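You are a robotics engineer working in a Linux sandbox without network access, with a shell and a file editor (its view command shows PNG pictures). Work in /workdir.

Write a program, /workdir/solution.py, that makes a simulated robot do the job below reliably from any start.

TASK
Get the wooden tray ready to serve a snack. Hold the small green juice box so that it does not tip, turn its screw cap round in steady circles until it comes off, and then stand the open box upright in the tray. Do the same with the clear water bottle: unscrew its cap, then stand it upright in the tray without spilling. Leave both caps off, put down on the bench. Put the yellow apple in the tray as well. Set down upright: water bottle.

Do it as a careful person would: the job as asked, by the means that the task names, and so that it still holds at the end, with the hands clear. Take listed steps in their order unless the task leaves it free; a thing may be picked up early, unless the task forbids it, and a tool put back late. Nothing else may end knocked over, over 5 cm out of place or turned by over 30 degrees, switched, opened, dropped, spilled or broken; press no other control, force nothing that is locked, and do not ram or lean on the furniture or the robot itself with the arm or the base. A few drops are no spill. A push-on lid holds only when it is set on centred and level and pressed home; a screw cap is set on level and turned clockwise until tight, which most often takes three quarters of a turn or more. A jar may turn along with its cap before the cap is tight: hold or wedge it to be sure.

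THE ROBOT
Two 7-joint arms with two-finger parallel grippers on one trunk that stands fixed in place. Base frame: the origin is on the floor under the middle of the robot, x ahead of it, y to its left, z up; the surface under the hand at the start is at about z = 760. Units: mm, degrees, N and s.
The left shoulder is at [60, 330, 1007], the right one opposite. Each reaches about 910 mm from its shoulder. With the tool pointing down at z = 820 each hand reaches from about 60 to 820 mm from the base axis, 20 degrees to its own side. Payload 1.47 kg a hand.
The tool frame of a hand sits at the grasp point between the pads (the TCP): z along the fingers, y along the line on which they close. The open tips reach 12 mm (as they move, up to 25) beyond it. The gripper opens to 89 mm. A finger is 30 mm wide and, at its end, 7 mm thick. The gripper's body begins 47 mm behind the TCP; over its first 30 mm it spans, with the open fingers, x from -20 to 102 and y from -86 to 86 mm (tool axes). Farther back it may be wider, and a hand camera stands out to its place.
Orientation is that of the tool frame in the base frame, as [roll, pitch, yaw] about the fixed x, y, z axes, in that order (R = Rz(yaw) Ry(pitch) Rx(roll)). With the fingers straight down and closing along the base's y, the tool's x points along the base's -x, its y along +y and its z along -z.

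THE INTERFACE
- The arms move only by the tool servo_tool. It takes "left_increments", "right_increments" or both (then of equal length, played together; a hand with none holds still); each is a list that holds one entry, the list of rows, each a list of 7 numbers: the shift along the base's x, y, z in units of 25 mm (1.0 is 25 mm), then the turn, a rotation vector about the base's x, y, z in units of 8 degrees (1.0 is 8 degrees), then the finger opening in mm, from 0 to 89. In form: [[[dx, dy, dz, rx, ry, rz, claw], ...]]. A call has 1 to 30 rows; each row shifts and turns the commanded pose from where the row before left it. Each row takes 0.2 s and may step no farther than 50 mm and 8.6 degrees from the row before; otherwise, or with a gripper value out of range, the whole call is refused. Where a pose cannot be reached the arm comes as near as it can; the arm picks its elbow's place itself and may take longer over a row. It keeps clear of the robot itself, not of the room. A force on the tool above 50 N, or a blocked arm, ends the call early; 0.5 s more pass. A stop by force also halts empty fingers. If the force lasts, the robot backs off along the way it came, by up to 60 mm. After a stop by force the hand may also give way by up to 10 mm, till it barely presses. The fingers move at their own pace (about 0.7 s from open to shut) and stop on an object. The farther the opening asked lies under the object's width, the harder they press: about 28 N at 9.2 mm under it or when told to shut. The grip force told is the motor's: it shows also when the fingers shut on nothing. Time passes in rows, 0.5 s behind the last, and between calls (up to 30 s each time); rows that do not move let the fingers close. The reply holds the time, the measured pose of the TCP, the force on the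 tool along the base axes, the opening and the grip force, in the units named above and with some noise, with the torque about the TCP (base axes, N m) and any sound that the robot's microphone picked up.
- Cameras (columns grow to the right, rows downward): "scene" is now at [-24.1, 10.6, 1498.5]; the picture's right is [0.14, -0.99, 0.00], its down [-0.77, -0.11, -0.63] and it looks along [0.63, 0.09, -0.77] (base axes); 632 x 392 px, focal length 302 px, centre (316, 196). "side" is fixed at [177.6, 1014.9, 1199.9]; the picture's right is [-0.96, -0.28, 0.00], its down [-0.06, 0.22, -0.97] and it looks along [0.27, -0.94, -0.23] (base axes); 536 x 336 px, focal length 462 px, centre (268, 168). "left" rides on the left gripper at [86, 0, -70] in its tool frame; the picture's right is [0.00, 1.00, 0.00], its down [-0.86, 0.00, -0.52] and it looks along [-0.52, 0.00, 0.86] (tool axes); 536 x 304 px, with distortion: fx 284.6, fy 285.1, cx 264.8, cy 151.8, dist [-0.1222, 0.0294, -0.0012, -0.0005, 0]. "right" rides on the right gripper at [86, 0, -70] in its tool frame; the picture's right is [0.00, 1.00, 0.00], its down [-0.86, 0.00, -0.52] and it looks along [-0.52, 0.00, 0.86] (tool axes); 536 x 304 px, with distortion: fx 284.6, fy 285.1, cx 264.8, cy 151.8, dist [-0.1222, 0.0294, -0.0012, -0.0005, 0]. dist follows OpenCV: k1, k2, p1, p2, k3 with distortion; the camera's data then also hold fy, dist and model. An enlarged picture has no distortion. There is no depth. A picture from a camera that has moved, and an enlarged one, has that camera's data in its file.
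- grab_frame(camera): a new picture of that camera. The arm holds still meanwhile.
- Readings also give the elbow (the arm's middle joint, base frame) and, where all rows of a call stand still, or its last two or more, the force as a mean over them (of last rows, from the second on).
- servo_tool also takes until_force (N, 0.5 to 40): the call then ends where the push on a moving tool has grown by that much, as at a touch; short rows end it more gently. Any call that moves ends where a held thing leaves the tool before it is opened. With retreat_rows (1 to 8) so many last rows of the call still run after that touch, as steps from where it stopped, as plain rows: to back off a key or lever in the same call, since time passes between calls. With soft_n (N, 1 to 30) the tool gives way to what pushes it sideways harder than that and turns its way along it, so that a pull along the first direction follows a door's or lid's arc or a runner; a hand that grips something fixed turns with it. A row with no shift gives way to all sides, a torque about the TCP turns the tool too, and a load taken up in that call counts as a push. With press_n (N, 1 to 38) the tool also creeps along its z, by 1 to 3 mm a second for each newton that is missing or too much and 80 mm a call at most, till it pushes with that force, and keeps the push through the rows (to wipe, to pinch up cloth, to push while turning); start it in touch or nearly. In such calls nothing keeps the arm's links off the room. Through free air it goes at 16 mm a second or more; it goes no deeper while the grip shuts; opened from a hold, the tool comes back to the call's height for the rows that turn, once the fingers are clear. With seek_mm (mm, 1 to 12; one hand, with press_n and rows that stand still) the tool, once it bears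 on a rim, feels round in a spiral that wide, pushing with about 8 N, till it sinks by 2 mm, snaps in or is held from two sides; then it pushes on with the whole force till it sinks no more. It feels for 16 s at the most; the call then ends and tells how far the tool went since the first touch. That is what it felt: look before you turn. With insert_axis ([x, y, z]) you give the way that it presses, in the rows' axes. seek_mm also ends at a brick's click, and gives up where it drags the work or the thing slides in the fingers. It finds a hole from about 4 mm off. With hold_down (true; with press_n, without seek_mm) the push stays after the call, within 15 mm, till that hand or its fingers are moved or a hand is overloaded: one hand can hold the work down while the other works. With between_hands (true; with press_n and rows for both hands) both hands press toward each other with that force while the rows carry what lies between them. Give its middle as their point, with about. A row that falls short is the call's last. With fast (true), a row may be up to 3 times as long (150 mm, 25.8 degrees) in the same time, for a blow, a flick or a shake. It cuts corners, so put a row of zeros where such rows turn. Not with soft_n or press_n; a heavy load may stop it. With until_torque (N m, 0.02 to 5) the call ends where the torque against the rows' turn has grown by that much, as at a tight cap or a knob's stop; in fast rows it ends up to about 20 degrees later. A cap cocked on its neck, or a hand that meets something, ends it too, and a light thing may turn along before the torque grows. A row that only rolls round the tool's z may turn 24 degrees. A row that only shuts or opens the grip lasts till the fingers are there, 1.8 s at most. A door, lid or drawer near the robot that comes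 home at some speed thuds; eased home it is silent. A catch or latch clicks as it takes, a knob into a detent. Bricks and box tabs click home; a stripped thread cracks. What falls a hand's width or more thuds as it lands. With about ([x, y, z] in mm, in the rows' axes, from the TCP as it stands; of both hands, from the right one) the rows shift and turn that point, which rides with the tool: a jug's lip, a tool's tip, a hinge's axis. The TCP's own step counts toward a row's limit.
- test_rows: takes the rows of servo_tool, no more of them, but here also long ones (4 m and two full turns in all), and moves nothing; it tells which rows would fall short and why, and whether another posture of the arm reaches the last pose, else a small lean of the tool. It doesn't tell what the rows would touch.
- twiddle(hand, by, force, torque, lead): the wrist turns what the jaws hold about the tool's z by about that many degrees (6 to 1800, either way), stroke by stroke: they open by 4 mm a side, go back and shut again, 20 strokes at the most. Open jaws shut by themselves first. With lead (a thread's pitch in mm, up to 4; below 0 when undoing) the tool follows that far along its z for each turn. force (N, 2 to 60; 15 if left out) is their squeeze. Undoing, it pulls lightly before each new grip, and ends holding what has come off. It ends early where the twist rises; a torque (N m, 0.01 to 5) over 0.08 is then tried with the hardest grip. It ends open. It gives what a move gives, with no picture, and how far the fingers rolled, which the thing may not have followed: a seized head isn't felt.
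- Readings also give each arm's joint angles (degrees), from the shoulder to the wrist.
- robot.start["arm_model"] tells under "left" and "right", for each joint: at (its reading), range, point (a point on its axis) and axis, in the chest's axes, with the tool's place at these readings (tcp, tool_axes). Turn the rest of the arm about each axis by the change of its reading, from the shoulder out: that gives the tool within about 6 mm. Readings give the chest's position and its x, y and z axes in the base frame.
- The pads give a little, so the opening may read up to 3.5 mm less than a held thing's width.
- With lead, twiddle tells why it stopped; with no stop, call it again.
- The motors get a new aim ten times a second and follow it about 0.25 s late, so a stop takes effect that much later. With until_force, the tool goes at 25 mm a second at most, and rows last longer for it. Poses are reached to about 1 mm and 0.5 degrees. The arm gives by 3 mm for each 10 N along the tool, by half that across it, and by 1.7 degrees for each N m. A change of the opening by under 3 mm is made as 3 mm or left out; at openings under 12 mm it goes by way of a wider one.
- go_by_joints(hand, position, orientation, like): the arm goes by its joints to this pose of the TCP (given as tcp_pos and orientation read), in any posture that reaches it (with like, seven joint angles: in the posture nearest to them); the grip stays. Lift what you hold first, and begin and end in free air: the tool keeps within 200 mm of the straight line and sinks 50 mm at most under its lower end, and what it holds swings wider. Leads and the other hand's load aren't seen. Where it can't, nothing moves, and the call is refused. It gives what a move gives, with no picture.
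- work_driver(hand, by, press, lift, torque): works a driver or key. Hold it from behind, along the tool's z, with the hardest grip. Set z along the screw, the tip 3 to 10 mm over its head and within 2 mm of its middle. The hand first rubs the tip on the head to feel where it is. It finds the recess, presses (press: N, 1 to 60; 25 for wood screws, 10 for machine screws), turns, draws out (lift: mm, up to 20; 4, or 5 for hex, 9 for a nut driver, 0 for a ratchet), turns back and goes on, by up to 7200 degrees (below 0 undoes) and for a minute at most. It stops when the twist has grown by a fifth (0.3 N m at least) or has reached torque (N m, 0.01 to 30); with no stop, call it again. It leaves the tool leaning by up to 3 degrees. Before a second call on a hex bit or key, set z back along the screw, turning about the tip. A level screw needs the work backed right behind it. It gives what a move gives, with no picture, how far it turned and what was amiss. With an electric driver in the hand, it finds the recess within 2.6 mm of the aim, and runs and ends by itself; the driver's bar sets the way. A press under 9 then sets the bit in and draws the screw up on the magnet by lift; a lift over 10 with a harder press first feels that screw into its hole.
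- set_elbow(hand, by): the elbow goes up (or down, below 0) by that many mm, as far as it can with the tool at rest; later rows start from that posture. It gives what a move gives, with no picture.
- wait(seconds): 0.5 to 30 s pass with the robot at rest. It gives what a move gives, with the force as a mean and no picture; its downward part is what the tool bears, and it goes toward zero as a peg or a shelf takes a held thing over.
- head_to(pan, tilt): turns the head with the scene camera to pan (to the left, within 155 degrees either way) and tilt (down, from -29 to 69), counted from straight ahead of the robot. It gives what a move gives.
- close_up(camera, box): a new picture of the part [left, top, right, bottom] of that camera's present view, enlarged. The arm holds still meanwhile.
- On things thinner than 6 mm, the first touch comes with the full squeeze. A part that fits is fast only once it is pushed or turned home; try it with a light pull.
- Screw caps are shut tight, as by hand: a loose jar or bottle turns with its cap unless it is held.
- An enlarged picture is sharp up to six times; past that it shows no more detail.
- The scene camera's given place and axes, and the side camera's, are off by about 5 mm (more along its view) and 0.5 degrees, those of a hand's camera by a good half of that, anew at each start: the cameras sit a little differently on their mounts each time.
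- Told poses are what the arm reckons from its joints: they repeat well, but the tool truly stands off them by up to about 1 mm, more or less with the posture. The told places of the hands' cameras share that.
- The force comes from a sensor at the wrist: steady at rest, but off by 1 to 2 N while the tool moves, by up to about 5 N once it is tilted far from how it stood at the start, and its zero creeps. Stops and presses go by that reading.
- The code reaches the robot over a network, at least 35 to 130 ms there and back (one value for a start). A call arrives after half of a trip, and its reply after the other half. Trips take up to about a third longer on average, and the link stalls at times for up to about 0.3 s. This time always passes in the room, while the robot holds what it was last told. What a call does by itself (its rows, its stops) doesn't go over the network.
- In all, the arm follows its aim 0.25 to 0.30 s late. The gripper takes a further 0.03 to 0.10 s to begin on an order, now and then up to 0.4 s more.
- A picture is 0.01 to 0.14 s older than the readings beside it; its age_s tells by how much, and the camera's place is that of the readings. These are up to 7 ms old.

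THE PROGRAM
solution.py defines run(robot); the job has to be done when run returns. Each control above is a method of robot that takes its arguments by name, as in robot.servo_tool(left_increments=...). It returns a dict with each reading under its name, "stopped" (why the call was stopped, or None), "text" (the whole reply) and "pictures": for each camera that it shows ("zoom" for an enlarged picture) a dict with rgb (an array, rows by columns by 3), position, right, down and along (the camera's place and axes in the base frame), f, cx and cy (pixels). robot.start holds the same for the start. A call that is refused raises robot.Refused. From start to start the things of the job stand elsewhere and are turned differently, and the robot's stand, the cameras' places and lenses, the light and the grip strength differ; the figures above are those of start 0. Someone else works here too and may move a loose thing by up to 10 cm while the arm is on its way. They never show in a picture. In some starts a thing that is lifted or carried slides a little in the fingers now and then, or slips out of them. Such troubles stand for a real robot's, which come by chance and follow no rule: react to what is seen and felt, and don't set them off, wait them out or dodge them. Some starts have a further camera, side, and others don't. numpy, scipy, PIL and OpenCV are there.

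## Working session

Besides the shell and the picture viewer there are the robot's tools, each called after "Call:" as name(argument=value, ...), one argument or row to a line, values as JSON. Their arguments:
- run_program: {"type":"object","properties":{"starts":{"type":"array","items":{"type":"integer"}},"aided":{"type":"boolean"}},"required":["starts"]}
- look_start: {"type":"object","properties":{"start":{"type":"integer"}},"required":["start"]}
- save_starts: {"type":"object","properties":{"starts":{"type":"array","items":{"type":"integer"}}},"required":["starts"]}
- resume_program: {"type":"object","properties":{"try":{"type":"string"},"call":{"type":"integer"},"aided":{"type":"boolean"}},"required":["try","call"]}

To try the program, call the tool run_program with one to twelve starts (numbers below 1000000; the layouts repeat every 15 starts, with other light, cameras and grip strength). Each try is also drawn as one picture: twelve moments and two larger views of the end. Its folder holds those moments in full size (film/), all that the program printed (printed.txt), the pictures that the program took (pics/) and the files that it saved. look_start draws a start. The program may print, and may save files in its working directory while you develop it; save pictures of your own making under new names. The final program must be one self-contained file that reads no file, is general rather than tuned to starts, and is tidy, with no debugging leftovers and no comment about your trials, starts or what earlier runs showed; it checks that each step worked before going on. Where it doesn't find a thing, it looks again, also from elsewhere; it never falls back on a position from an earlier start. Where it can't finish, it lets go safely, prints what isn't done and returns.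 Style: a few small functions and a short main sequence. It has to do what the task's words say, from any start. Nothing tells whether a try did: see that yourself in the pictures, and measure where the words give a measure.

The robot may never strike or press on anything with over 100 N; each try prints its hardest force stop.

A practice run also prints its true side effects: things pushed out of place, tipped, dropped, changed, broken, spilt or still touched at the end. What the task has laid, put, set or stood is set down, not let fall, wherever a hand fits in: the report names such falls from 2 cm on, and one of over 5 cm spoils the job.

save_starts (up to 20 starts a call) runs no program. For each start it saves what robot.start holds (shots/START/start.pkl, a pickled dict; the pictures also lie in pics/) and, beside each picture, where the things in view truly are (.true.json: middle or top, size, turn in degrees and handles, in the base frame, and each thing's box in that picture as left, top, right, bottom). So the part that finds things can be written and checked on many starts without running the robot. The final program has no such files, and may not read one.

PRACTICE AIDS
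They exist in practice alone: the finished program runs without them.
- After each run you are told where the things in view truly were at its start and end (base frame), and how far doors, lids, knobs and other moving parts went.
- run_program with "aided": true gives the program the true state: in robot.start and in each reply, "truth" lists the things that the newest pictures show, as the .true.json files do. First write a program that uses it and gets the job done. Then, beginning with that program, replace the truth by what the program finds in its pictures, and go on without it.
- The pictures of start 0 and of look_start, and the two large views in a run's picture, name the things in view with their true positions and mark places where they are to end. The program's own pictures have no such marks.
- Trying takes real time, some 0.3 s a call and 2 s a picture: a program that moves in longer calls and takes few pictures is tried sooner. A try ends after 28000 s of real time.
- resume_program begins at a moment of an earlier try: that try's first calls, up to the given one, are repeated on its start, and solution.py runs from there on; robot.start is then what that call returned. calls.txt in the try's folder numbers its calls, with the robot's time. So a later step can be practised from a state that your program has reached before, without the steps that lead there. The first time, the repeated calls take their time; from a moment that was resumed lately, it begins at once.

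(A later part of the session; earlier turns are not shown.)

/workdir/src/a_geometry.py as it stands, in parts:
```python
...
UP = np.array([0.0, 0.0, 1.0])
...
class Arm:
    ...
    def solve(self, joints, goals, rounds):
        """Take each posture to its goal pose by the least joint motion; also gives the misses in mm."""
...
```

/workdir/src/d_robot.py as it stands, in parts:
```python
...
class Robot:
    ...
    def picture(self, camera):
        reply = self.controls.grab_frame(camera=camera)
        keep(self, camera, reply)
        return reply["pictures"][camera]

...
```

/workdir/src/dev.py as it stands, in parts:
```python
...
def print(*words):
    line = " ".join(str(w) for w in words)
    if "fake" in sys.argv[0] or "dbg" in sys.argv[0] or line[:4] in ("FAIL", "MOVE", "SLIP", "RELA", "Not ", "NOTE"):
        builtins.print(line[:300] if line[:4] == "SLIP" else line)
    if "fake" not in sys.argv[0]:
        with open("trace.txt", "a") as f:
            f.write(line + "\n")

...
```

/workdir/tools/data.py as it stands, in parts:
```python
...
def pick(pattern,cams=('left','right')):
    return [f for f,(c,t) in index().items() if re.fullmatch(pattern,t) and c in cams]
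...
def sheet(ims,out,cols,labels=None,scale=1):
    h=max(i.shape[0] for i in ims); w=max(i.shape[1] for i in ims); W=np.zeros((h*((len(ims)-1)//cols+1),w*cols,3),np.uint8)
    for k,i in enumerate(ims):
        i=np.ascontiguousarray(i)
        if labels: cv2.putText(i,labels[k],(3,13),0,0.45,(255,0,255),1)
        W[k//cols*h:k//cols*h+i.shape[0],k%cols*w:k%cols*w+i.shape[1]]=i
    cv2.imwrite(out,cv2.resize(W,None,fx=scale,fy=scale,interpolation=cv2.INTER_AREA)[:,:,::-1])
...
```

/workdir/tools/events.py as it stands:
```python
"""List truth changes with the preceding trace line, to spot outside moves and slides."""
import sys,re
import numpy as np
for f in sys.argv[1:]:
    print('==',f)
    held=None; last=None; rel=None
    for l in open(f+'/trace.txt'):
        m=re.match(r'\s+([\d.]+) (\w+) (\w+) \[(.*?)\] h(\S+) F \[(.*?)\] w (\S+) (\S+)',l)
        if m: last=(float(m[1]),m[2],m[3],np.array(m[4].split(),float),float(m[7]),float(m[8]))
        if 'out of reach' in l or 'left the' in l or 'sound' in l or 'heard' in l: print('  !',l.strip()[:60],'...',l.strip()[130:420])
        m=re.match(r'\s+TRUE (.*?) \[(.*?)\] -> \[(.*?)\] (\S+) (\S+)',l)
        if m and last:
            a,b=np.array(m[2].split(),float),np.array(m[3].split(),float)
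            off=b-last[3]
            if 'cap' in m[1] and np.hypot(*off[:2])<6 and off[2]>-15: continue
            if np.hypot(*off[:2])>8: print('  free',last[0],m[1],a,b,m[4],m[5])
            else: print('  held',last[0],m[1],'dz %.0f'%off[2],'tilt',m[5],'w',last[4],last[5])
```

View /workdir/view/s.png

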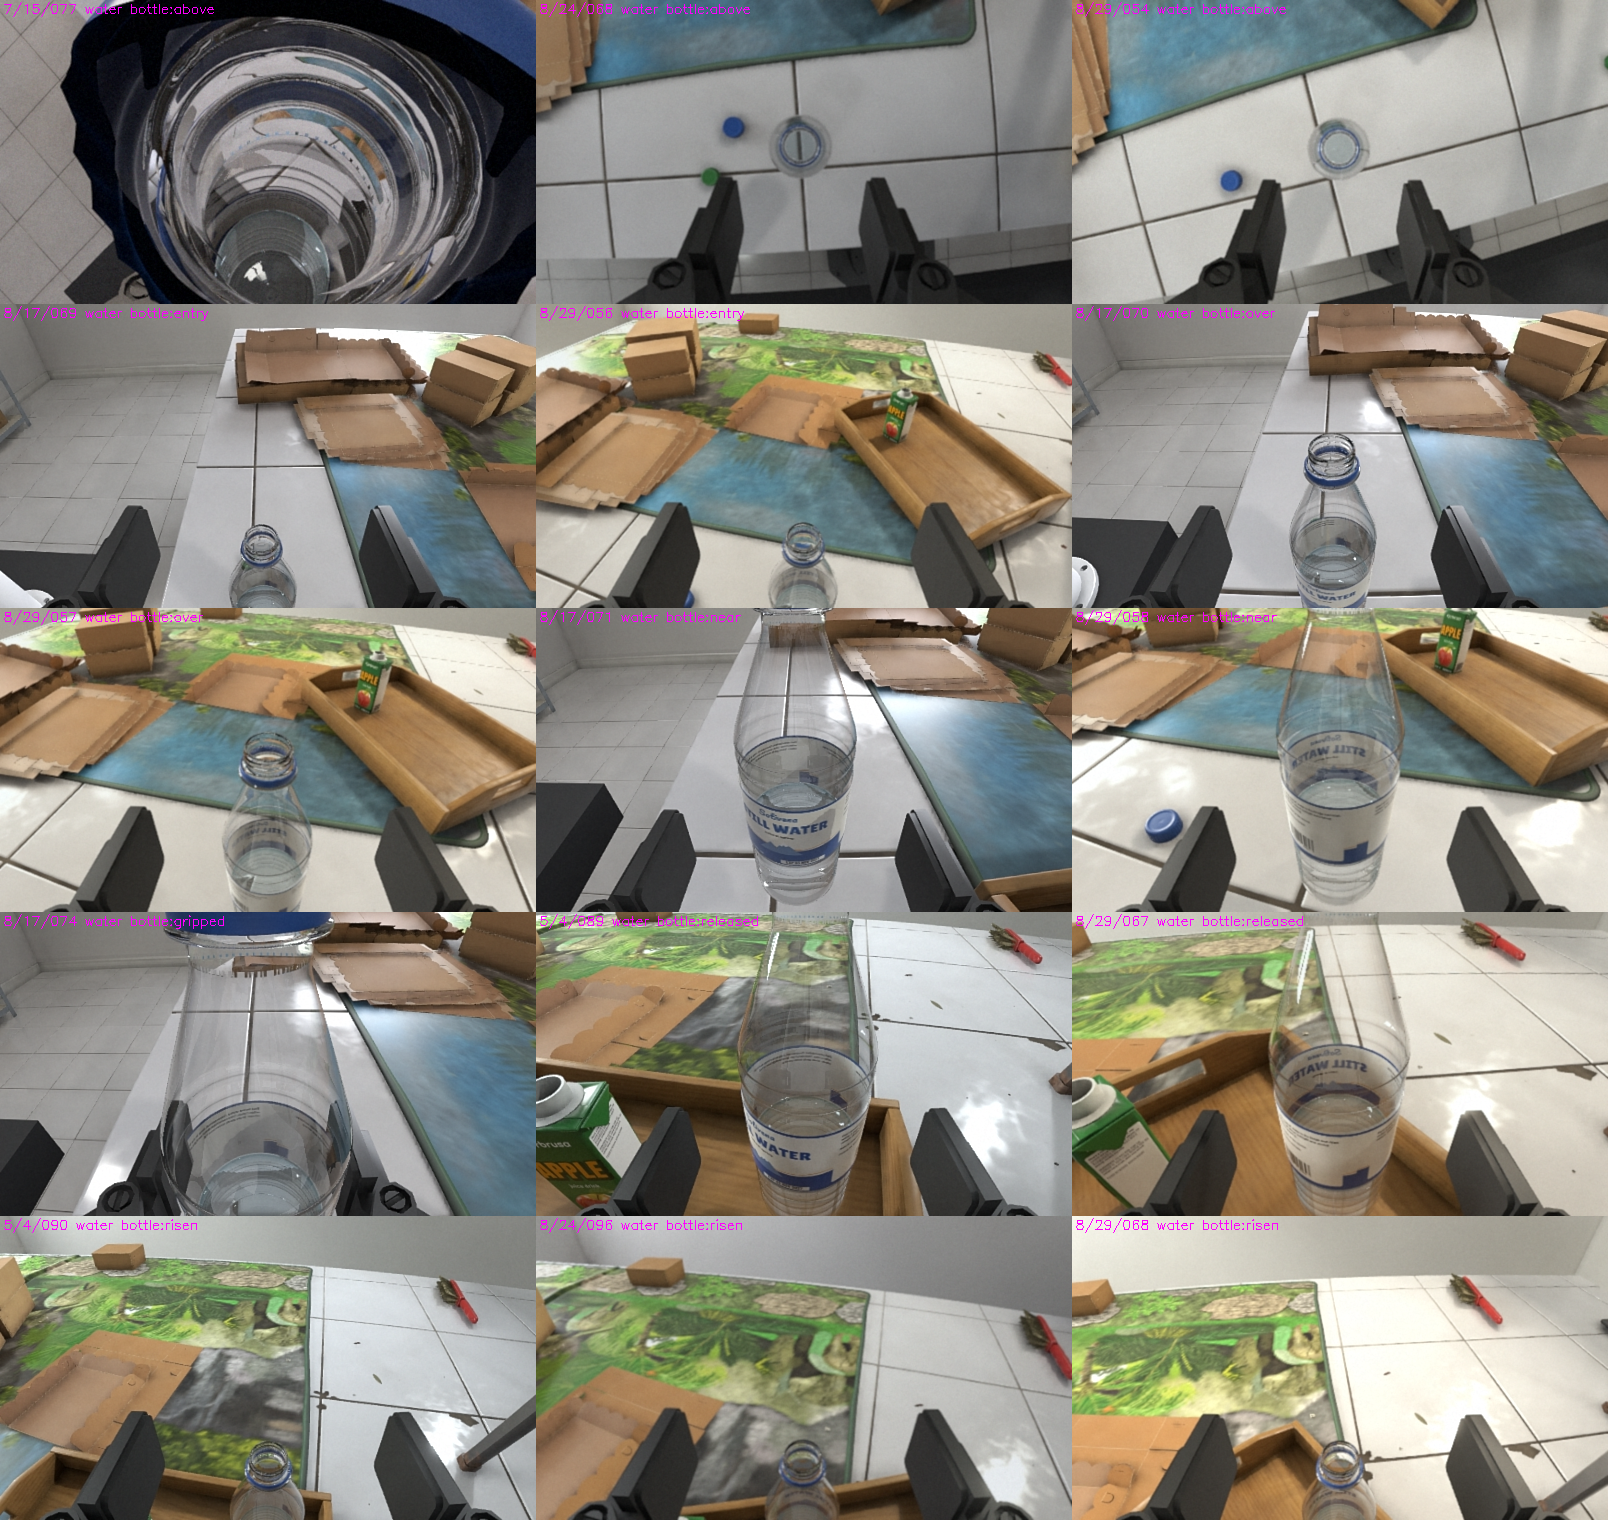

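```bash
cd /workdir; python3 tools/events.py runs/008_start17 runs/008_start24 runs/008_start20 | cut -c1-260 | grep -v "dz" | head -60; echo; grep -n "SLIP\|left the tool" runs/*/trace.txt | cut -c1-330
```

```text
== runs/008_start17
  ! 367.6 servo_tool right [406.6 341.5 872.2] h90 F [-0.3 -1.1  ... n row 3 (right hand): the held thing left the tool; the commanded pose is now the measured one
== runs/008_start24
  ! 371.3 servo_tool left [420.5 305.6 949.3] h75 F [ 0.4 -0.5 - ... (left hand): the held thing left the tool; the commanded pose is now the measured one
  ! SLIP stopped in row 7 (left hand): the held thing left the t ... 
== runs/008_start20
  free 61.7 juice box [384. -78. 820.] [382. -73. 819.] -165.0 0
  free 61.7 juice cap [386. -83. 877.] [382. -73. 876.] -165.0 0
  free 93.6 water bottle [369. 117. 867.] [371. 117. 867.] -179.0 1
  free 93.6 bottle cap [370. 117. 970.] [373. 117. 970.] -179.0 1
  free 95.2 water bottle [371. 117. 867.] [388. 130. 869.] 178.0 11
  free 95.2 bottle cap [373. 117. 970.] [405. 141. 970.] 178.0 11
  free 96.5 water bottle [388. 130. 869.] [399. 137. 868.] 177.0 19
  free 96.5 bottle cap [405. 141. 970.] [427. 155. 966.] 177.0 19

runs/008_start17/trace.txt:177:    367.6 servo_tool right [406.6 341.5 872.2] h90 F [-0.3 -1.1 -1.2] w 59.2 4.1 [  65.   46.  -13.   93.  135.   55. -144.] stopped in row 3 (right hand): the held thing left the tool; the commanded pose is now the measured one
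runs/008_start24/trace.txt:184:    371.3 servo_tool left [420.5 305.6 949.3] h75 F [ 0.4 -0.5 -2.3] w 58.0 0.1 [ 91.  14. -50. 137. -58.  90. 146.] stopped in row 7 (left hand): the held thing left the tool; the commanded pose is now the measured one
runs/008_start24/trace.txt:193:SLIP stopped in row 7 (left hand): the held thing left the tool; the commanded pose is now the measured one
```

```bash
cd /workdir; for r in 008_start24 008_start17; do echo == $r; grep -n -A14 "^carry" runs/$r/trace.txt | cut -c1-150 | sed 's/servo_tool//' | grep -v "go_by" | awk '{ $1=""; print }' | cut -c1-130 | head -75; done
```

```text
== 008_start24
 juice box 61 [454.6 159.8 852.3] [ 54. 14. -19. 96. 48. 64. -89.]
 49.1 right [302.6 -16.9 872.2] h138 F [ 0.4 -0.6 -1.9] w 36.5 5.2 [ 50. 3. -17. 136. 45. 63. -134.]
 TRUE juice box [302. -17. 819.] -> [303. -17. 839.] 138.0 0
 TRUE juice cap [302. -17. 876.] -> [303. -17. 896.] 138.0 0
 52.2 right [454.1 160.2 871.4] h105 F [ 0.5 -0.7 -2.4] w 36.0 5.9 [ 55. 29. -15. 103. 64. 48. -107.]
 TRUE juice box [303. -17. 839.] -> [454. 160. 834.] 105.0 1
 TRUE juice cap [302. -17. 896.] -> [455. 159. 891.] 105.0 1
 53.2 right [454.7 160.4 864.9] h105 F [ 0.8 -0.6 -2.4] w 36.0 5.5 [ 56. 30. -17. 103. 65. 49. -108.]
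 TRUE juice box [454. 160. 834.] -> [455. 160. 828.] 105.0 1
 TRUE juice cap [455. 159. 891.] -> [455. 159. 885.] 105.0 1
 55.5 right [455. 159.5 856.1] h105 F [ 0.8 -0.5 -2.4] w 36.0 5.8 [ 56. 30. -16. 103. 66. 48. -109.] stopped in row 9 (righ
 TRUE juice box [455. 160. 828.] -> [455. 159. 819.] 105.0 0
 TRUE juice cap [455. 159. 885.] -> [455. 159. 876.] 105.0 0
 57.2 right [454.9 159.5 856.1] h105 F [ 0.8 -0.6 -0.9] w 71.9 0.0 [ 56. 30. -16. 103. 66. 48. -109.]
 58.7 right [463.1 127.8 894. ] h105 F [ 0.6 -0.8 -0.8] w 71.9 0.2 [ 54. 24. -18. 106. 62. 51. -107.]

 juice box -14 [845.7 168.7 865. ] [ 8. 40. 16. 62. -41. 50. 51.]
 208.8 left [454.6 159.9 943.5] h15 F [-0.3 -0.3 -3.7] w 45.2 5.4 [ 17. -20. 14. 151. -52. 30. 88.]
 TRUE juice box [455. 159. 819.] -> [456. 160. 884.] 106.0 0
 213.5 left [845.9 168.3 944.8] h15 F [-0.3 -0.3 -4.1] w 45.2 4.8 [ 9. 50. 11. 62. -45. 40. 56.]
 TRUE juice box [456. 160. 884.] -> [848. 169. 876.] 105.0 1
 216.7 left [846.4 168.4 899.1] h15 F [-0.3 -0.2 -3.7] w 45.2 4.7 [ 10. 53. 9. 64. -46. 36. 60.] stopped in row 12 (left hand)
 TRUE juice box [848. 169. 876.] -> [848. 168. 831.] 105.0 0
 218.1 left [845.5 168.7 900. ] h15 F [-0.2 -0.2 -2.1] w 71.9 0.0 [ 9. 52. 9. 64. -46. 35. 60.]
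 219.8 left [814.7 160.2 937.2] h15 F [-0.5 -0.3 -2.1] w 71.9 0.1 [ 10. 43. 9. 74. -47. 36. 62.]
 221.6 left [ 814.6 159.5 1055.6] h15 F [-0.2 -0.5 -1.8] w 71.9 0.1 [ 10. 39. 13. 63. -39. 49. 50.]
 1.2044322490692139 [('right', 44), ('right', 44), ('right', 43), ('right', 38), ('right', 35)]

 water bottle -16 [893.3 63.3 884.5] [ 46. 53. -37. 63. -73. 27. 110.]
 371.3 left [420.5 305.6 949.3] h75 F [ 0.4 -0.5 -2.3] w 58.0 0.1 [ 91. 14. -50. 137. -58. 90. 146.] stopped in row 7 (left hand):
 TRUE water bottle [420. 305. 867.] -> [421. 306. 866.] 149.0 0
 373.1 left [420.4 305.5 949.1] h75 F [ 0.4 -0.6 -2.3] w 87.6 0.1 [ 91. 14. -50. 137. -57. 90. 146.]
 374.6 left [407. 257.4 955.9] h75 F [ 0.4 -0.4 -2.3] w 87.9 0.1 [ 93. 17. -46. 132. -51. 94. 144.]
 376.3 left [ 407.6 258.1 1055.8] h75 F [ 0.6 -0.7 -2.2] w 87.6 0.0 [ 96. 1. -46. 128. -60. 111. 137.]
 stopped in row 7 (left hand): the held thing left the tool; the commanded pose is now the measured one
 6.677647352218628 [('left', 2), ('left', -5), ('left', -8), ('right', -10), ('right', -16), ('right', -17)]

 water bottle -16 [893.3 63.1 884.7] [ 47. 53. -39. 63. -74. 27. 111.]
 416.4 left [421.2 306.6 962.7] h75 F [ 0.2 -0.5 -4.7] w 59.7 4.6 [ 91. 11. -50. 137. -59. 92. 145.]
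 TRUE water bottle [421. 306. 867.] -> [421. 306. 957.] 150.0 0
 422.6 left [892.6 61.8 964.4] h16 F [ 0.8 -0.6 -5.6] w 59.7 4.5 [ 36. 71. -33. 43. -72. 29. 111.]
 TRUE water bottle [421. 306. 957.] -> [893. 61. 959.] 90.0 0
 426.1 left [893. 63.5 897.2] h15 F [ 1. -0.5 -5.4] w 59.7 3.9 [ 35. 78. -36. 40. -75. 28. 119.]
 TRUE water bottle [893. 62. 959.] -> [893. 63. 892.] 89.0 0
 429.2 left [893.6 64. 884.2] h15 F [ 0.6 -0.1 -2.9] w 59.7 3.9 [ 35. 80. -36. 38. -74. 29. 119.] stopped in row 12 (left hand)
 TRUE water bottle [893. 63. 892.] -> [894. 63. 879.] 89.0 0
 430.8 left [893.6 64. 884.3] h15 F [ 1.1 -0.5 -3.1] w 88.4 0.0 [ 35. 80. -36. 38. -74. 29. 119.]
 432.5 left [845.3 51. 891.3] h15 F [ 1. -0.2 -3.4] w 88.4 0.1 [ 48. 69. -42. 61. -82. 28. 133.]
 434.7 left [ 845.1 51.6 1054.8] h15 F [ 1.1 -0.6 -3.5] w 88.4 0.0 [ 47. 53. -38. 63. -75. 28. 112.]

 apple 2 [794.3 99. 807.4] [ 42. 50. -24. 50. 24. 44. -9.]
 473.1 right [ 358.6 -195.1 886.2] h90 F [ 0.5 -0.5 -2.4] w 73.1 10.0 [ -15. -22. 16. 157. 56. 60. -127.]
 TRUE apple [ 359. -195. 793.] -> [ 359. -195. 884.] -167.0 0
 480.1 right [796.6 99.2 887.7] h30 F [ 0.2 0.1 -2.8] w 71.9 8.0 [ 38. 67. -18. 45. 24. 30. -10.]
 TRUE apple [ 359. -195. 884.] -> [796. 99. 882.] 136.0 5
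 484.4 right [792.6 98.9 817.1] h30 F [ 0.3 0.3 -2.6] w 71.6 6.3 [ 38. 72. -16. 46. 25. 24. -10.]
 TRUE apple [796. 98. 882.] -> [792. 99. 809.] 136.0 9
 485.9 right [792.7 98.9 816.2] h30 F [-0.1 0.1 -1.2] w 71.6 6.6 [ 38. 73. -16. 46. 25. 23. -10.] stopped in row 5 (right hand
 487.3 right [793.2 99.4 816.2] h30 F [ 0.2 0.2 -1.3] w 88.7 0.1 [ 38. 73. -16. 45. 24. 24. -10.]
 TRUE apple [792. 99. 808.] -> [792. 95. 805.] 136.0 0
 489.0 right [765. 83.3 854.5] h30 F [ 0.2 0.4 -0.9] w 88.7 0.1 [ 41. 58. -15. 66. 26. 18. -14.]
 491.4 right [ 764.9 83.6 1055.1] h30 F [ 0.3 0.1 -1.4] w 88.7 0.0 [ 40. 49. -20. 50. 19. 44. -7.]
== 008_start17
 juice box 67 [384.8 199.6 851.5] [-20. -31. 32. 126. 17. 81. -69.]
 49.4 left [371.2 193. 872.2] h-98 F [-0.3 -0.1 -1.7] w 36.0 9.9 [-16. -22. 40. 151. 19. 48. -89.]
 TRUE juice box [371. 193. 819.] -> [371. 193. 839.] 82.0 0
 TRUE juice cap [371. 193. 876.] -> [371. 193. 896.] 82.0 0
 51.3 left [385.6 198.7 870.8] h-75 F [ 0. -0.2 -1.9] w 36.0 9.7 [-21. -20. 43. 149. 19. 47. -68.]
 TRUE juice box [371. 193. 839.] -> [386. 199. 838.] 105.0 0
 TRUE juice cap [371. 193. 896.] -> [386. 199. 895.] 105.0 0
 52.5 left [384. 200.1 863.9] h-75 F [ 0. -0.1 -2.1] w 36.0 9.6 [-21. -19. 43. 150. 19. 46. -68.]
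 TRUE juice box [386. 199. 838.] -> [384. 200. 831.] 105.0 0
 TRUE juice cap [386. 199. 895.] -> [384. 200. 888.] 105.0 0
 55.4 left [384.9 200.5 851.8] h-75 F [-0.2 -0.1 -1.7] w 36.0 9.7 [-22. -17. 44. 150. 18. 43. -67.] stopped in row 11 (left hand):
 TRUE juice box [384. 200. 831.] -> [385. 201. 819.] 105.0 0
 TRUE juice cap [384. 200. 888.] -> [385. 201. 876.] 105.0 0
 57.1 left [384.9 200.5 851.8] h-75 F [-0.1 -0.1 -0.3] w 71.6 0.0 [-22. -17. 44. 150. 18. 43. -67.]
 58.7 left [384.9 200.4 902. ] h-75 F [-0.3 0.1 -0.3] w 71.6 0.0 [-19. -24. 40. 146. 19. 54. -69.]

 juice box -38 [634.2 244.4 864.6] [ -9. 22. 23. 75. -9. 84. -60.]
 207.6 left [384.4 201. 943.1] h-74 F [ 0.1 -0.5 -1.7] w 36.0 9.4 [ -7. -25. 26. 143. 12. 60. -63.]
 TRUE juice box [384. 201. 819.] -> [385. 201. 909.] 106.0 0
 211.9 left [634.3 244.4 944.7] h-74 F [-0.2 -0.5 -2.2] w 36.0 8.9 [-10. 24. 22. 92. -9. 66. -60.]
 TRUE juice box [385. 201. 909.] -> [635. 244. 911.] 106.0 0
 215.6 left [633.5 244.6 875.5] h-74 F [-0.4 -0.4 -1.7] w 36.0 9.5 [-11. 28. 23. 98. -12. 57. -57.]
 TRUE juice box [635. 244. 911.] -> [634. 244. 842.] 106.0 0
 218.4 left [635.4 244.7 864.4] h-74 F [-0.2 -0.5 -0.4] w 36.0 9.3 [-11. 29. 23. 98. -13. 56. -57.] stopped in row 11 (left hand
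 TRUE juice box [634. 244. 842.] -> [636. 244. 831.] 106.0 0
 220.1 left [634.5 244.5 864.3] h-74 F [-0.3 -0.4 -0.1] w 72.0 0.0 [-11. 29. 23. 98. -13. 55. -57.]
 221.7 left [633.5 245.2 914.4] h-74 F [-0.4 -0.1 -0.4] w 72.0 0.0 [-11. 25. 24. 95. -11. 62. -58.]
 223.6 left [ 634.1 244.4 1053.8] h-74 F [ 0.3 -0.1 -0.5] w 72.0 0.0 [-10. 22. 24. 75. -9. 84. -60.]

 water bottle -14 [607.3 93.4 884.7] [ 50. 13. -29. 115. 115. 56. -129.]
 371.0 right [406.8 341.1 963.3] h90 F [-0.1 -0.9 -3.3] w 58.9 4.7 [ 66. 36. -13. 94. 129. 49. -137.]
 TRUE water bottle [407. 341. 866.] -> [407. 345. 929.] -15.0 0
 375.5 right [606.3 93.5 963.8] h70 F [ 0.2 -0.7 -3.9] w 60.8 9.1 [ 48. 29. -25. 109. 126. 60. -137.]
 TRUE water bottle [407. 344. 929.] -> [603. 99. 921.] -32.0 16
 water bottle lies
```

```bash
cd /workdir; export OMP_NUM_THREADS=1 OPENBLAS_NUM_THREADS=1; cat > dev/v2.py <<'E'
import numpy as np, cv2
cv2.setNumThreads(1)
BENCH=760.; UP=np.array([0,0,1.])
FILLED, EITHER, BARE = 1, 2, 3

def rings(*profile):
    turns = np.radians(np.arange(0, 360, 10))
    return np.array([[radius * np.cos(a), radius * np.sin(a), height] for radius, height in profile for a in turns])

def slab(*profile):
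    return np.array([[a * x, b * y, height] for x, y, height in profile for a in (-1, 1) for b in (-1, 1)])

def spin(points, yaw):
    c, s = np.cos(np.radians(yaw)), np.sin(np.radians(yaw))
    return points @ np.array([[c, s, 0], [-s, c, 0], [0, 0, 1]])

# hue, hue tolerance, least and full saturation
GREEN=(-137,14,0.12,0.45); BLUE=(125,22,0.15,0.5); YELLOW=(-82,10,0.3,0.6); WOOD=(-57,7,0.3,0.5)

class View:
    def __init__(self, picture):
        self.position = np.array(picture["position"])
        self.axes = np.array([picture["right"], picture["down"], picture["along"]])
        self.lens = np.array([[picture["f"], 0, picture["cx"]], [0, picture.get("fy", picture["f"]), picture["cy"]], [0, 0, 1]])
        rgb = cv2.undistort(picture["rgb"], self.lens, np.array(picture.get("dist", np.zeros(5))))
        self.rgb = rgb = cv2.GaussianBlur(rgb.astype(np.float32), (0, 0), 0.6) + 4
        green = rgb[..., 1]
        tint = np.log(rgb[..., 0] / green) + 1j * np.log(rgb[..., 2] / green)
        for spread in (0.16, 0.07):
            grey = tint[(np.abs(tint) < spread) & (green > 60) & (green < 245)]
            if len(grey):
                tint -= np.median(grey.real) + 1j * np.median(grey.imag)
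        self.tint = tint
        dark = ((green < 75) & (np.abs(tint) < 0.15)).astype(np.uint8)
        self.clear = 1 - cv2.morphologyEx(dark, cv2.MORPH_OPEN, np.ones((9, 9))).astype(np.float32)

    def likeness(self, colour):
        hue, tolerance, least, full = colour
        off = np.abs(np.angle(self.tint * np.exp(-1j * np.radians(hue)), deg=True))
        return (np.clip(2 - off / tolerance, 0, 1) * np.clip((np.abs(self.tint) - least) / (full - least), 0, 1)).astype(np.float32)

    def pixels(self, points):
        seen = (points - self.position) @ (self.lens @ self.axes).T
        return seen[..., :2] / np.maximum(seen[..., 2:], 5)

    def point(self, pixel, height):
        ray = np.linalg.solve(self.lens @ self.axes, [*pixel, 1])
        return self.position + ray * (height - self.position[2]) / min(ray[2], -1e-3)

def match(view, image, look, foot, yaw, reach, debug=False):
    colour, level, halo, parts = look
    middle = foot + level * UP
    scale = view.lens[0, 0] / np.linalg.norm(middle - view.position)
    pad, width = int(min(reach * scale, 150)) + 1, int(halo * scale) + 2
    canvas = np.zeros(np.add(image.shape, 2 * pad), np.uint8)
    for paint, points in parts:
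        outline = cv2.convexHull((16 * (view.pixels(spin(points, yaw) + foot) + pad)).astype(np.int32))
        cv2.fillConvexPoly(canvas, outline, paint, shift=4)
    around = cv2.dilate((canvas == FILLED).astype(np.uint8), cv2.getStructuringElement(cv2.MORPH_ELLIPSE, (2 * width + 1,) * 2))
    left, top, w, h = cv2.boundingRect(around)
    if debug: return canvas[pad:-pad,pad:-pad], around[pad:-pad,pad:-pad]
    if not w:
        return 0, foot, 0
    canvas, around = canvas[top:top + h, left:left + w], around[top:top + h, left:left + w] > 0
    window = np.s_[top:top + h + 2 * pad, left:left + w + 2 * pad]
    tinted, clear = np.pad(image * view.clear, 2 * pad)[window], np.pad(view.clear, 2 * pad)[window]
    means=[]
    for region in (canvas == FILLED, around & (canvas != FILLED) & (canvas != EITHER)):
        region = region.astype(np.float32)
        total, count = (cv2.matchTemplate(layer, region, cv2.TM_CCORR) for layer in (tinted, clear))
        means.append(total / np.maximum(count, 0.6 * region.sum() + 1))
        if len(means)==1: shown=count[pad,pad]/region.sum()
    _, score, _, peak = cv2.minMaxLoc(means[0] - means[1])
    return score, view.point(view.pixels(middle) + peak - pad, middle[2]) - level * UP, shown

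def refine(view, look, foot, yaw, reach, turns):
    image = view.likeness(look[0])
    for step, (r, t) in enumerate(((reach, turns), (10, turns / 3), (5, turns / 9))):
        tried = [(*match(view, image, look, foot, yaw + turn, r), yaw + turn) for turn in t]
        score, foot, shown, yaw = max(tried, key=lambda found: found[0])
    return score, foot, yaw, shown

BOX=[(EITHER,slab((24,19,0),(24,19,104))),(FILLED,slab((24,19,100),(24,19,104))),(BARE,rings((18,105),(16,109)))]
LABEL=[(FILLED,rings((32,40),(32,43))),(EITHER,rings((32,43),(32,92))),(FILLED,rings((32,92),(32,95))),(BARE,rings((30.5,93))),(EITHER,rings((29,88)))]
LOOKS={'box':(GREEN,104,4,BOX+[(FILLED,rings((13.5,110),(13.5,121)))]),'obox':(GREEN,104,4,BOX),
 'bottle':(BLUE,208,4,[(FILLED,rings((16,197),(16,216)))]),
 'obottle':(BLUE,200,2.5,[(FILLED,rings((16,196),(16,201))),(BARE,rings((12.5,201),(12.5,213)))]),
 'label':(BLUE,93,3,LABEL),
 'apple':(YELLOW,36,6,[(FILLED,rings((20,3),(32,17),(37.5,36),(34,52),(20,64)))]),
 'gcap':(GREEN,8,4,[(FILLED,rings((13.5,0),(13.5,11)))]),'bcap':(BLUE,8,4,[(FILLED,rings((16,0),(16,13)))]),
 'tray':(WOOD,48,14,[(FILLED,slab((196,136,0),(200,140,48)))])}
E
cat > dev/e2.py <<'E'
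import sys; sys.path[:0]=['tools','dev']; from data import *; from v2 import *
import collections,time
np.set_printoptions(precision=2,suppress=True,linewidth=200)
H={'juice box':59,'water bottle':106.5,'apple':33,'juice cap':5.5,'bottle cap':6.5,'tray':12}
def kind(d):
    n=d['tag'].split(':')[0]; T=d['truth']
    def on(c,b,dz): return c in T and np.linalg.norm(T[c][0]-T[b][0]-[0,0,dz])<8
    if n=='juice box': return 'box' if on('juice cap',n,57) else 'obox'
    if n=='water bottle': return 'bottle' if on('bottle cap',n,103) else 'obottle'
    return {'apple':'apple','juice cap':'gcap','bottle cap':'bcap','tray':'tray'}[n]
def one(f):
    d=get(f); k=kind(d); n,ph=d['tag'].split(':'); c,yaw,tilt=d['truth'][n]
    if tilt>2: return None
    if len(sys.argv)>2 and sys.argv[2]=='label': k='label'
    r=np.random.default_rng(hash(f)%1000); foot=c-[0,0,H[n]]; v=View(d['picture'])
    turns=np.array([-18,-9,0,9,18.]) if k in('box','obox','tray') else np.zeros(1)
    s,p,y,shown=refine(v,LOOKS[k],foot+[*r.uniform(-10,10,2),0],yaw+r.uniform(-12,12),25,turns)
    a=r.uniform(0,6.3); s2=refine(v,LOOKS[k],foot+np.array([np.cos(a),np.sin(a),0])*100,yaw,25,turns)[0]
    return (k,ph),[np.hypot(*(p-foot)[:2]),abs(y-yaw) if len(turns)>1 else 0,s,s2,shown],lab(f)
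if __name__=='__main__':
    from multiprocessing import Pool
    R=collections.defaultdict(list)
    with Pool(2) as P:
        for x in P.map(one,pick(sys.argv[1])):
            if x: R[x[0]].append(x[1:])
    for key,rows in sorted(R.items()):
        a=np.array([r[0] for r in rows])
        print('%-22s'%' '.join(key),len(rows),'err',np.percentile(a[:,0],[50,90,100]).round(1),rows[a[:,0].argmax()][1],'yaw',np.percentile(a[:,1],[50,100]).round(1),'score',np.percentile(a[:,2],[0,10,50]),rows[a[:,2].argmin()][1],'false %.2f'%a[:,3].max(),'shown',np.percentile(a[:,4],[0,50]))
E
time python3 dev/e2.py '(juice box|water bottle|apple):(above|entry|over|near|close|released|risen)|.* cap:capdown|tray:(above|final)'; python3 dev/e2.py 'water bottle:(entry|over|near|close|released|risen)' label
```

```text
apple above            13 err [4.2 5.1 6.6] 8/28/068 yaw [0. 0.] score [0.86 0.87 0.89] 8/25/083 false 0.00 shown [1. 1.]
apple close            13 err [2.7 4.  4.7] 8/25/088 yaw [0. 0.] score [0.78 0.85 0.91] 8/25/088 false 0.00 shown [1. 1.]
apple entry            13 err [3.3 5.1 5.3] 7/21/071 yaw [0. 0.] score [0.87 0.88 0.9 ] 8/25/085 false 0.00 shown [1. 1.]
apple near             13 err [2.6 3.9 4.1] 8/28/072 yaw [0. 0.] score [0.81 0.89 0.91] 8/25/087 false 0.00 shown [1. 1.]
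apple over             13 err [2.6 4.1 4.9] 5/4/096 yaw [0. 0.] score [0.85 0.9  0.92] 8/25/086 false 0.00 shown [1. 1.]
apple released         13 err [2.7 4.7 5.5] 8/28/081 yaw [0. 0.] score [0.65 0.67 0.8 ] 8/27/073 false 0.05 shown [1. 1.]
apple risen            13 err [2.9 4.6 6.2] 8/28/082 yaw [0. 0.] score [0.72 0.74 0.81] 5/4/112 false 0.00 shown [1. 1.]
bcap capdown           14 err [4.2 8.8 9.7] 7/21/052 yaw [0. 0.] score [0.   0.   0.81] 7/15/066 false 0.00 shown [0. 1.]
bottle above           20 err [2.7 3.7 5.7] 8/28/037 yaw [0. 0.] score [0.8  0.82 0.85] 7/21/037 false 0.16 shown [1. 1.]
bottle close           20 err [3907.  5095.5 5365.7] 7/22/055 yaw [0. 0.] score [0. 0. 0.] 5/4/067 false 0.03 shown [0. 0.]
bottle entry           20 err [3.  4.6 6.4] 7/16/070 yaw [0. 0.] score [0.75 0.77 0.8 ] 8/25/052 false 0.23 shown [1. 1.]
bottle near            20 err [10038.  11878.  12234.7] 8/29/040 yaw [0. 0.] score [0. 0. 0.] 5/4/066 false 0.02 shown [0. 0.]
bottle over            20 err [3.3 4.8 9.2] 7/16/071 yaw [0. 0.] score [0.52 0.67 0.81] 7/15/071 false 0.22 shown [0.94 1.  ]
bottle released        4 err [ 4794.  10898.1 11523.9] 7/18/081 yaw [0. 0.] score [0. 0. 0.] 7/16/081 false 0.00 shown [0. 0.]
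bottle risen           4 err [2.5 6.5 7.5] 7/16/082 yaw [0. 0.] score [0.77 0.79 0.83] 7/22/082 false 0.00 shown [1. 1.]
box above              52 err [2.6 4.2 5.4] 5/4/022 yaw [2.1 6.4] score [0.52 0.57 0.6 ] 8/25/006 false 0.03 shown [0.99 1.  ]
box close              37 err [ 3.1  5.7 10.4] 5/4/026 yaw [2.3 9.2] score [0.5  0.56 0.71] 8/20/010 false 0.32 shown [0.91 1.  ]
box entry              37 err [2.8 5.  6.8] 7/22/020 yaw [1.3 4.4] score [0.51 0.59 0.69] 8/25/007 false 0.01 shown [0.78 0.98]
box near               37 err [ 3.3  5.3 12.3] 5/4/025 yaw [ 2.4 13.4] score [0.54 0.65 0.71] 8/25/009 false 0.20 shown [0.86 1.  ]
box over               37 err [2.7 5.  6.3] 7/22/021 yaw [2.5 7.9] score [0.53 0.62 0.67] 8/25/008 false 0.23 shown [0.93 1.  ]
box released           19 err [2.4 4.6 5. ] 7/15/049 yaw [1.4 7.2] score [0.52 0.66 0.7 ] 8/25/017 false 0.05 shown [1. 1.]
box risen              19 err [2.1 4.2 5.9] 7/16/050 yaw [2.4 7.2] score [0.51 0.56 0.63] 8/25/018 false 0.00 shown [1. 1.]
gcap capdown           15 err [ 5.4  8.3 13.2] 7/21/020 yaw [0. 0.] score [0.   0.   0.84] 7/15/034 false 0.00 shown [0. 1.]
obottle above          7 err [3.9 5.  5.2] 8/24/068 yaw [0. 0.] score [0.07 0.07 0.09] 8/25/068 false 0.21 shown [1. 1.]
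obottle close          7 err [   59.1 15378.5 16857.2] 8/28/058 yaw [0. 0.] score [0.   0.   0.05] 8/17/072 false 0.00 shown [0.   0.26]
obottle entry          7 err [3.9 5.1 5.3] 8/24/070 yaw [0. 0.] score [0.13 0.14 0.17] 8/24/070 false 0.19 shown [1. 1.]
obottle near           7 err [20558.  21053.7 21085.5] 8/25/072 yaw [0. 0.] score [0. 0. 0.] 8/17/071 false 0.13 shown [0. 0.]
obottle over           7 err [5.8 6.7 7.4] 8/24/085 yaw [0. 0.] score [0.3  0.31 0.32] 8/29/057 false 0.00 shown [1. 1.]
obottle released       9 err [17608.3 18825.2 20138.2] 5/4/089 yaw [0. 0.] score [0. 0. 0.] 5/4/089 false 0.13 shown [0. 0.]
obottle risen          9 err [3.4 5.  6.5] 8/28/067 yaw [0. 0.] score [0.08 0.12 0.18] 8/27/059 false 0.20 shown [1. 1.]
obox above             9 err [3.4 4.5 6.2] 5/4/041 yaw [1.3 4.3] score [0.44 0.48 0.56] 8/25/036 false 0.03 shown [1. 1.]
obox close             9 err [3.5 7.  7.2] 8/28/027 yaw [0.5 2.3] score [0.6  0.62 0.69] 8/29/027 false 0.25 shown [0.99 1.  ]
obox entry             9 err [3.8 6.8 7.9] 8/28/024 yaw [1.4 5.1] score [0.51 0.52 0.55] 8/27/024 false 0.08 shown [1. 1.]
obox near              9 err [4.5 6.4 7.3] 8/28/026 yaw [1.1 1.5] score [0.59 0.6  0.66] 8/27/026 false 0.26 shown [1. 1.]
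obox over              9 err [4.6 6.8 8.1] 8/28/025 yaw [0.3 2.1] score [0.56 0.57 0.58] 8/27/025 false 0.22 shown [1. 1.]
obox released          9 err [4.5 5.7 6.7] 8/28/035 yaw [0.4 1.8] score [0.6  0.61 0.68] 8/29/035 false 0.01 shown [1. 1.]
obox risen             9 err [4.  4.6 5.5] 8/29/036 yaw [1.2 2.4] score [0.49 0.51 0.57] 5/4/062 false 0.07 shown [1. 1.]
tray above             19 err [3.6 6.6 7.4] 8/24/004 yaw [0.4 1.1] score [0.73 0.77 0.86] 8/27/004 false 0.60 shown [0.98 0.99]
tray final             12 err [4.1 6.  6.9] 8/24/112 yaw [0.7 1.7] score [0.59 0.6  0.73] 8/27/075 false 0.63 shown [0.99 0.99]
label close            27 err [ 8.1 22.2 33.7] 5/4/067 yaw [0. 0.] score [0.   0.01 0.02] 8/29/041 false 0.07 shown [0.7  0.97]
label entry            27 err [17.5 21.7 25. ] 8/25/052 yaw [0. 0.] score [0.01 0.02 0.04] 8/25/052 false 0.24 shown [0.65 0.92]
label near             27 err [19.1 23.  30.2] 8/23/072 yaw [0. 0.] score [0.02 0.03 0.08] 7/17/054 false 0.08 shown [0.83 1.  ]
label over             27 err [11.7 29.2 51.3] 7/22/053 yaw [0. 0.] score [0.   0.   0.01] 7/22/053 false 0.26 shown [0.83 0.92]
label released         13 err [11.3 26.7 44.1] 8/24/095 yaw [0. 0.] score [0.   0.01 0.06] 8/29/067 false 0.12 shown [0.6  0.94]
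label risen            13 err [15.3 20.1 41.8] 8/24/096 yaw [0. 0.] score [0.06 0.07 0.09] 8/27/059 false 0.25 shown [0.59 0.91]
real	0m36.791s
user	1m8.365s
sys	0m0.800s
```

```bash
cd /workdir; export OMP_NUM_THREADS=1 OPENBLAS_NUM_THREADS=1; cat > dev/ov.py <<'E'
import sys; sys.path[:0]=['tools','dev']
from e2 import *
def crop(f,k=None,size=260,margin=1.25,rings_=None):
    d=get(f); k=k or kind(d); n,ph=d['tag'].split(':'); c,yaw,tilt=d['truth'][n]; foot=c-[0,0,H[n]]; v=View(d['picture']); look=LOOKS[k]
    im=v.likeness(look[0]); canvas,around=match(v,im,look,foot,yaw,10,True)
    l,t,w,h=cv2.boundingRect(around); s=int(max(w,h)*margin)+10; cx,cy=l+w/2,t+h/2
    M=np.array([[size/s,0,size/2-cx*size/s],[0,size/s,size/2-cy*size/s]])
    rgb=cv2.warpAffine(np.clip(v.rgb-4,0,255).astype('u1'),M,(size,size),flags=cv2.INTER_CUBIC)
    o=np.dstack([im*255,(canvas==1)*110,im*255]).astype('u1')
    return rgb,cv2.warpAffine(o,M,(size,size),flags=cv2.INTER_NEAREST)
if __name__=='__main__':
    fs=[f for f in pick(sys.argv[1]) if kind(get(f))==sys.argv[2]]; n=int(sys.argv[3]); fs=[fs[i] for i in np.linspace(0,len(fs)-1,min(n,len(fs))).astype(int)]
    ims=[];L=[]
    for f in fs: ims+=crop(f,sys.argv[4] if len(sys.argv)>4 else None); L+=[lab(f)+' '+get(f)['tag'].split(':')[1],'']
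    sheet(ims,'view/s.png',6,L)
E
python3 dev/ov.py 'water bottle:(above|entry|over|risen)' obottle 15; cp view/s.png view/s1.png; python3 dev/ov.py 'water bottle:(near|released|gripped)' obottle 9 label
```

```text
(no output)
```

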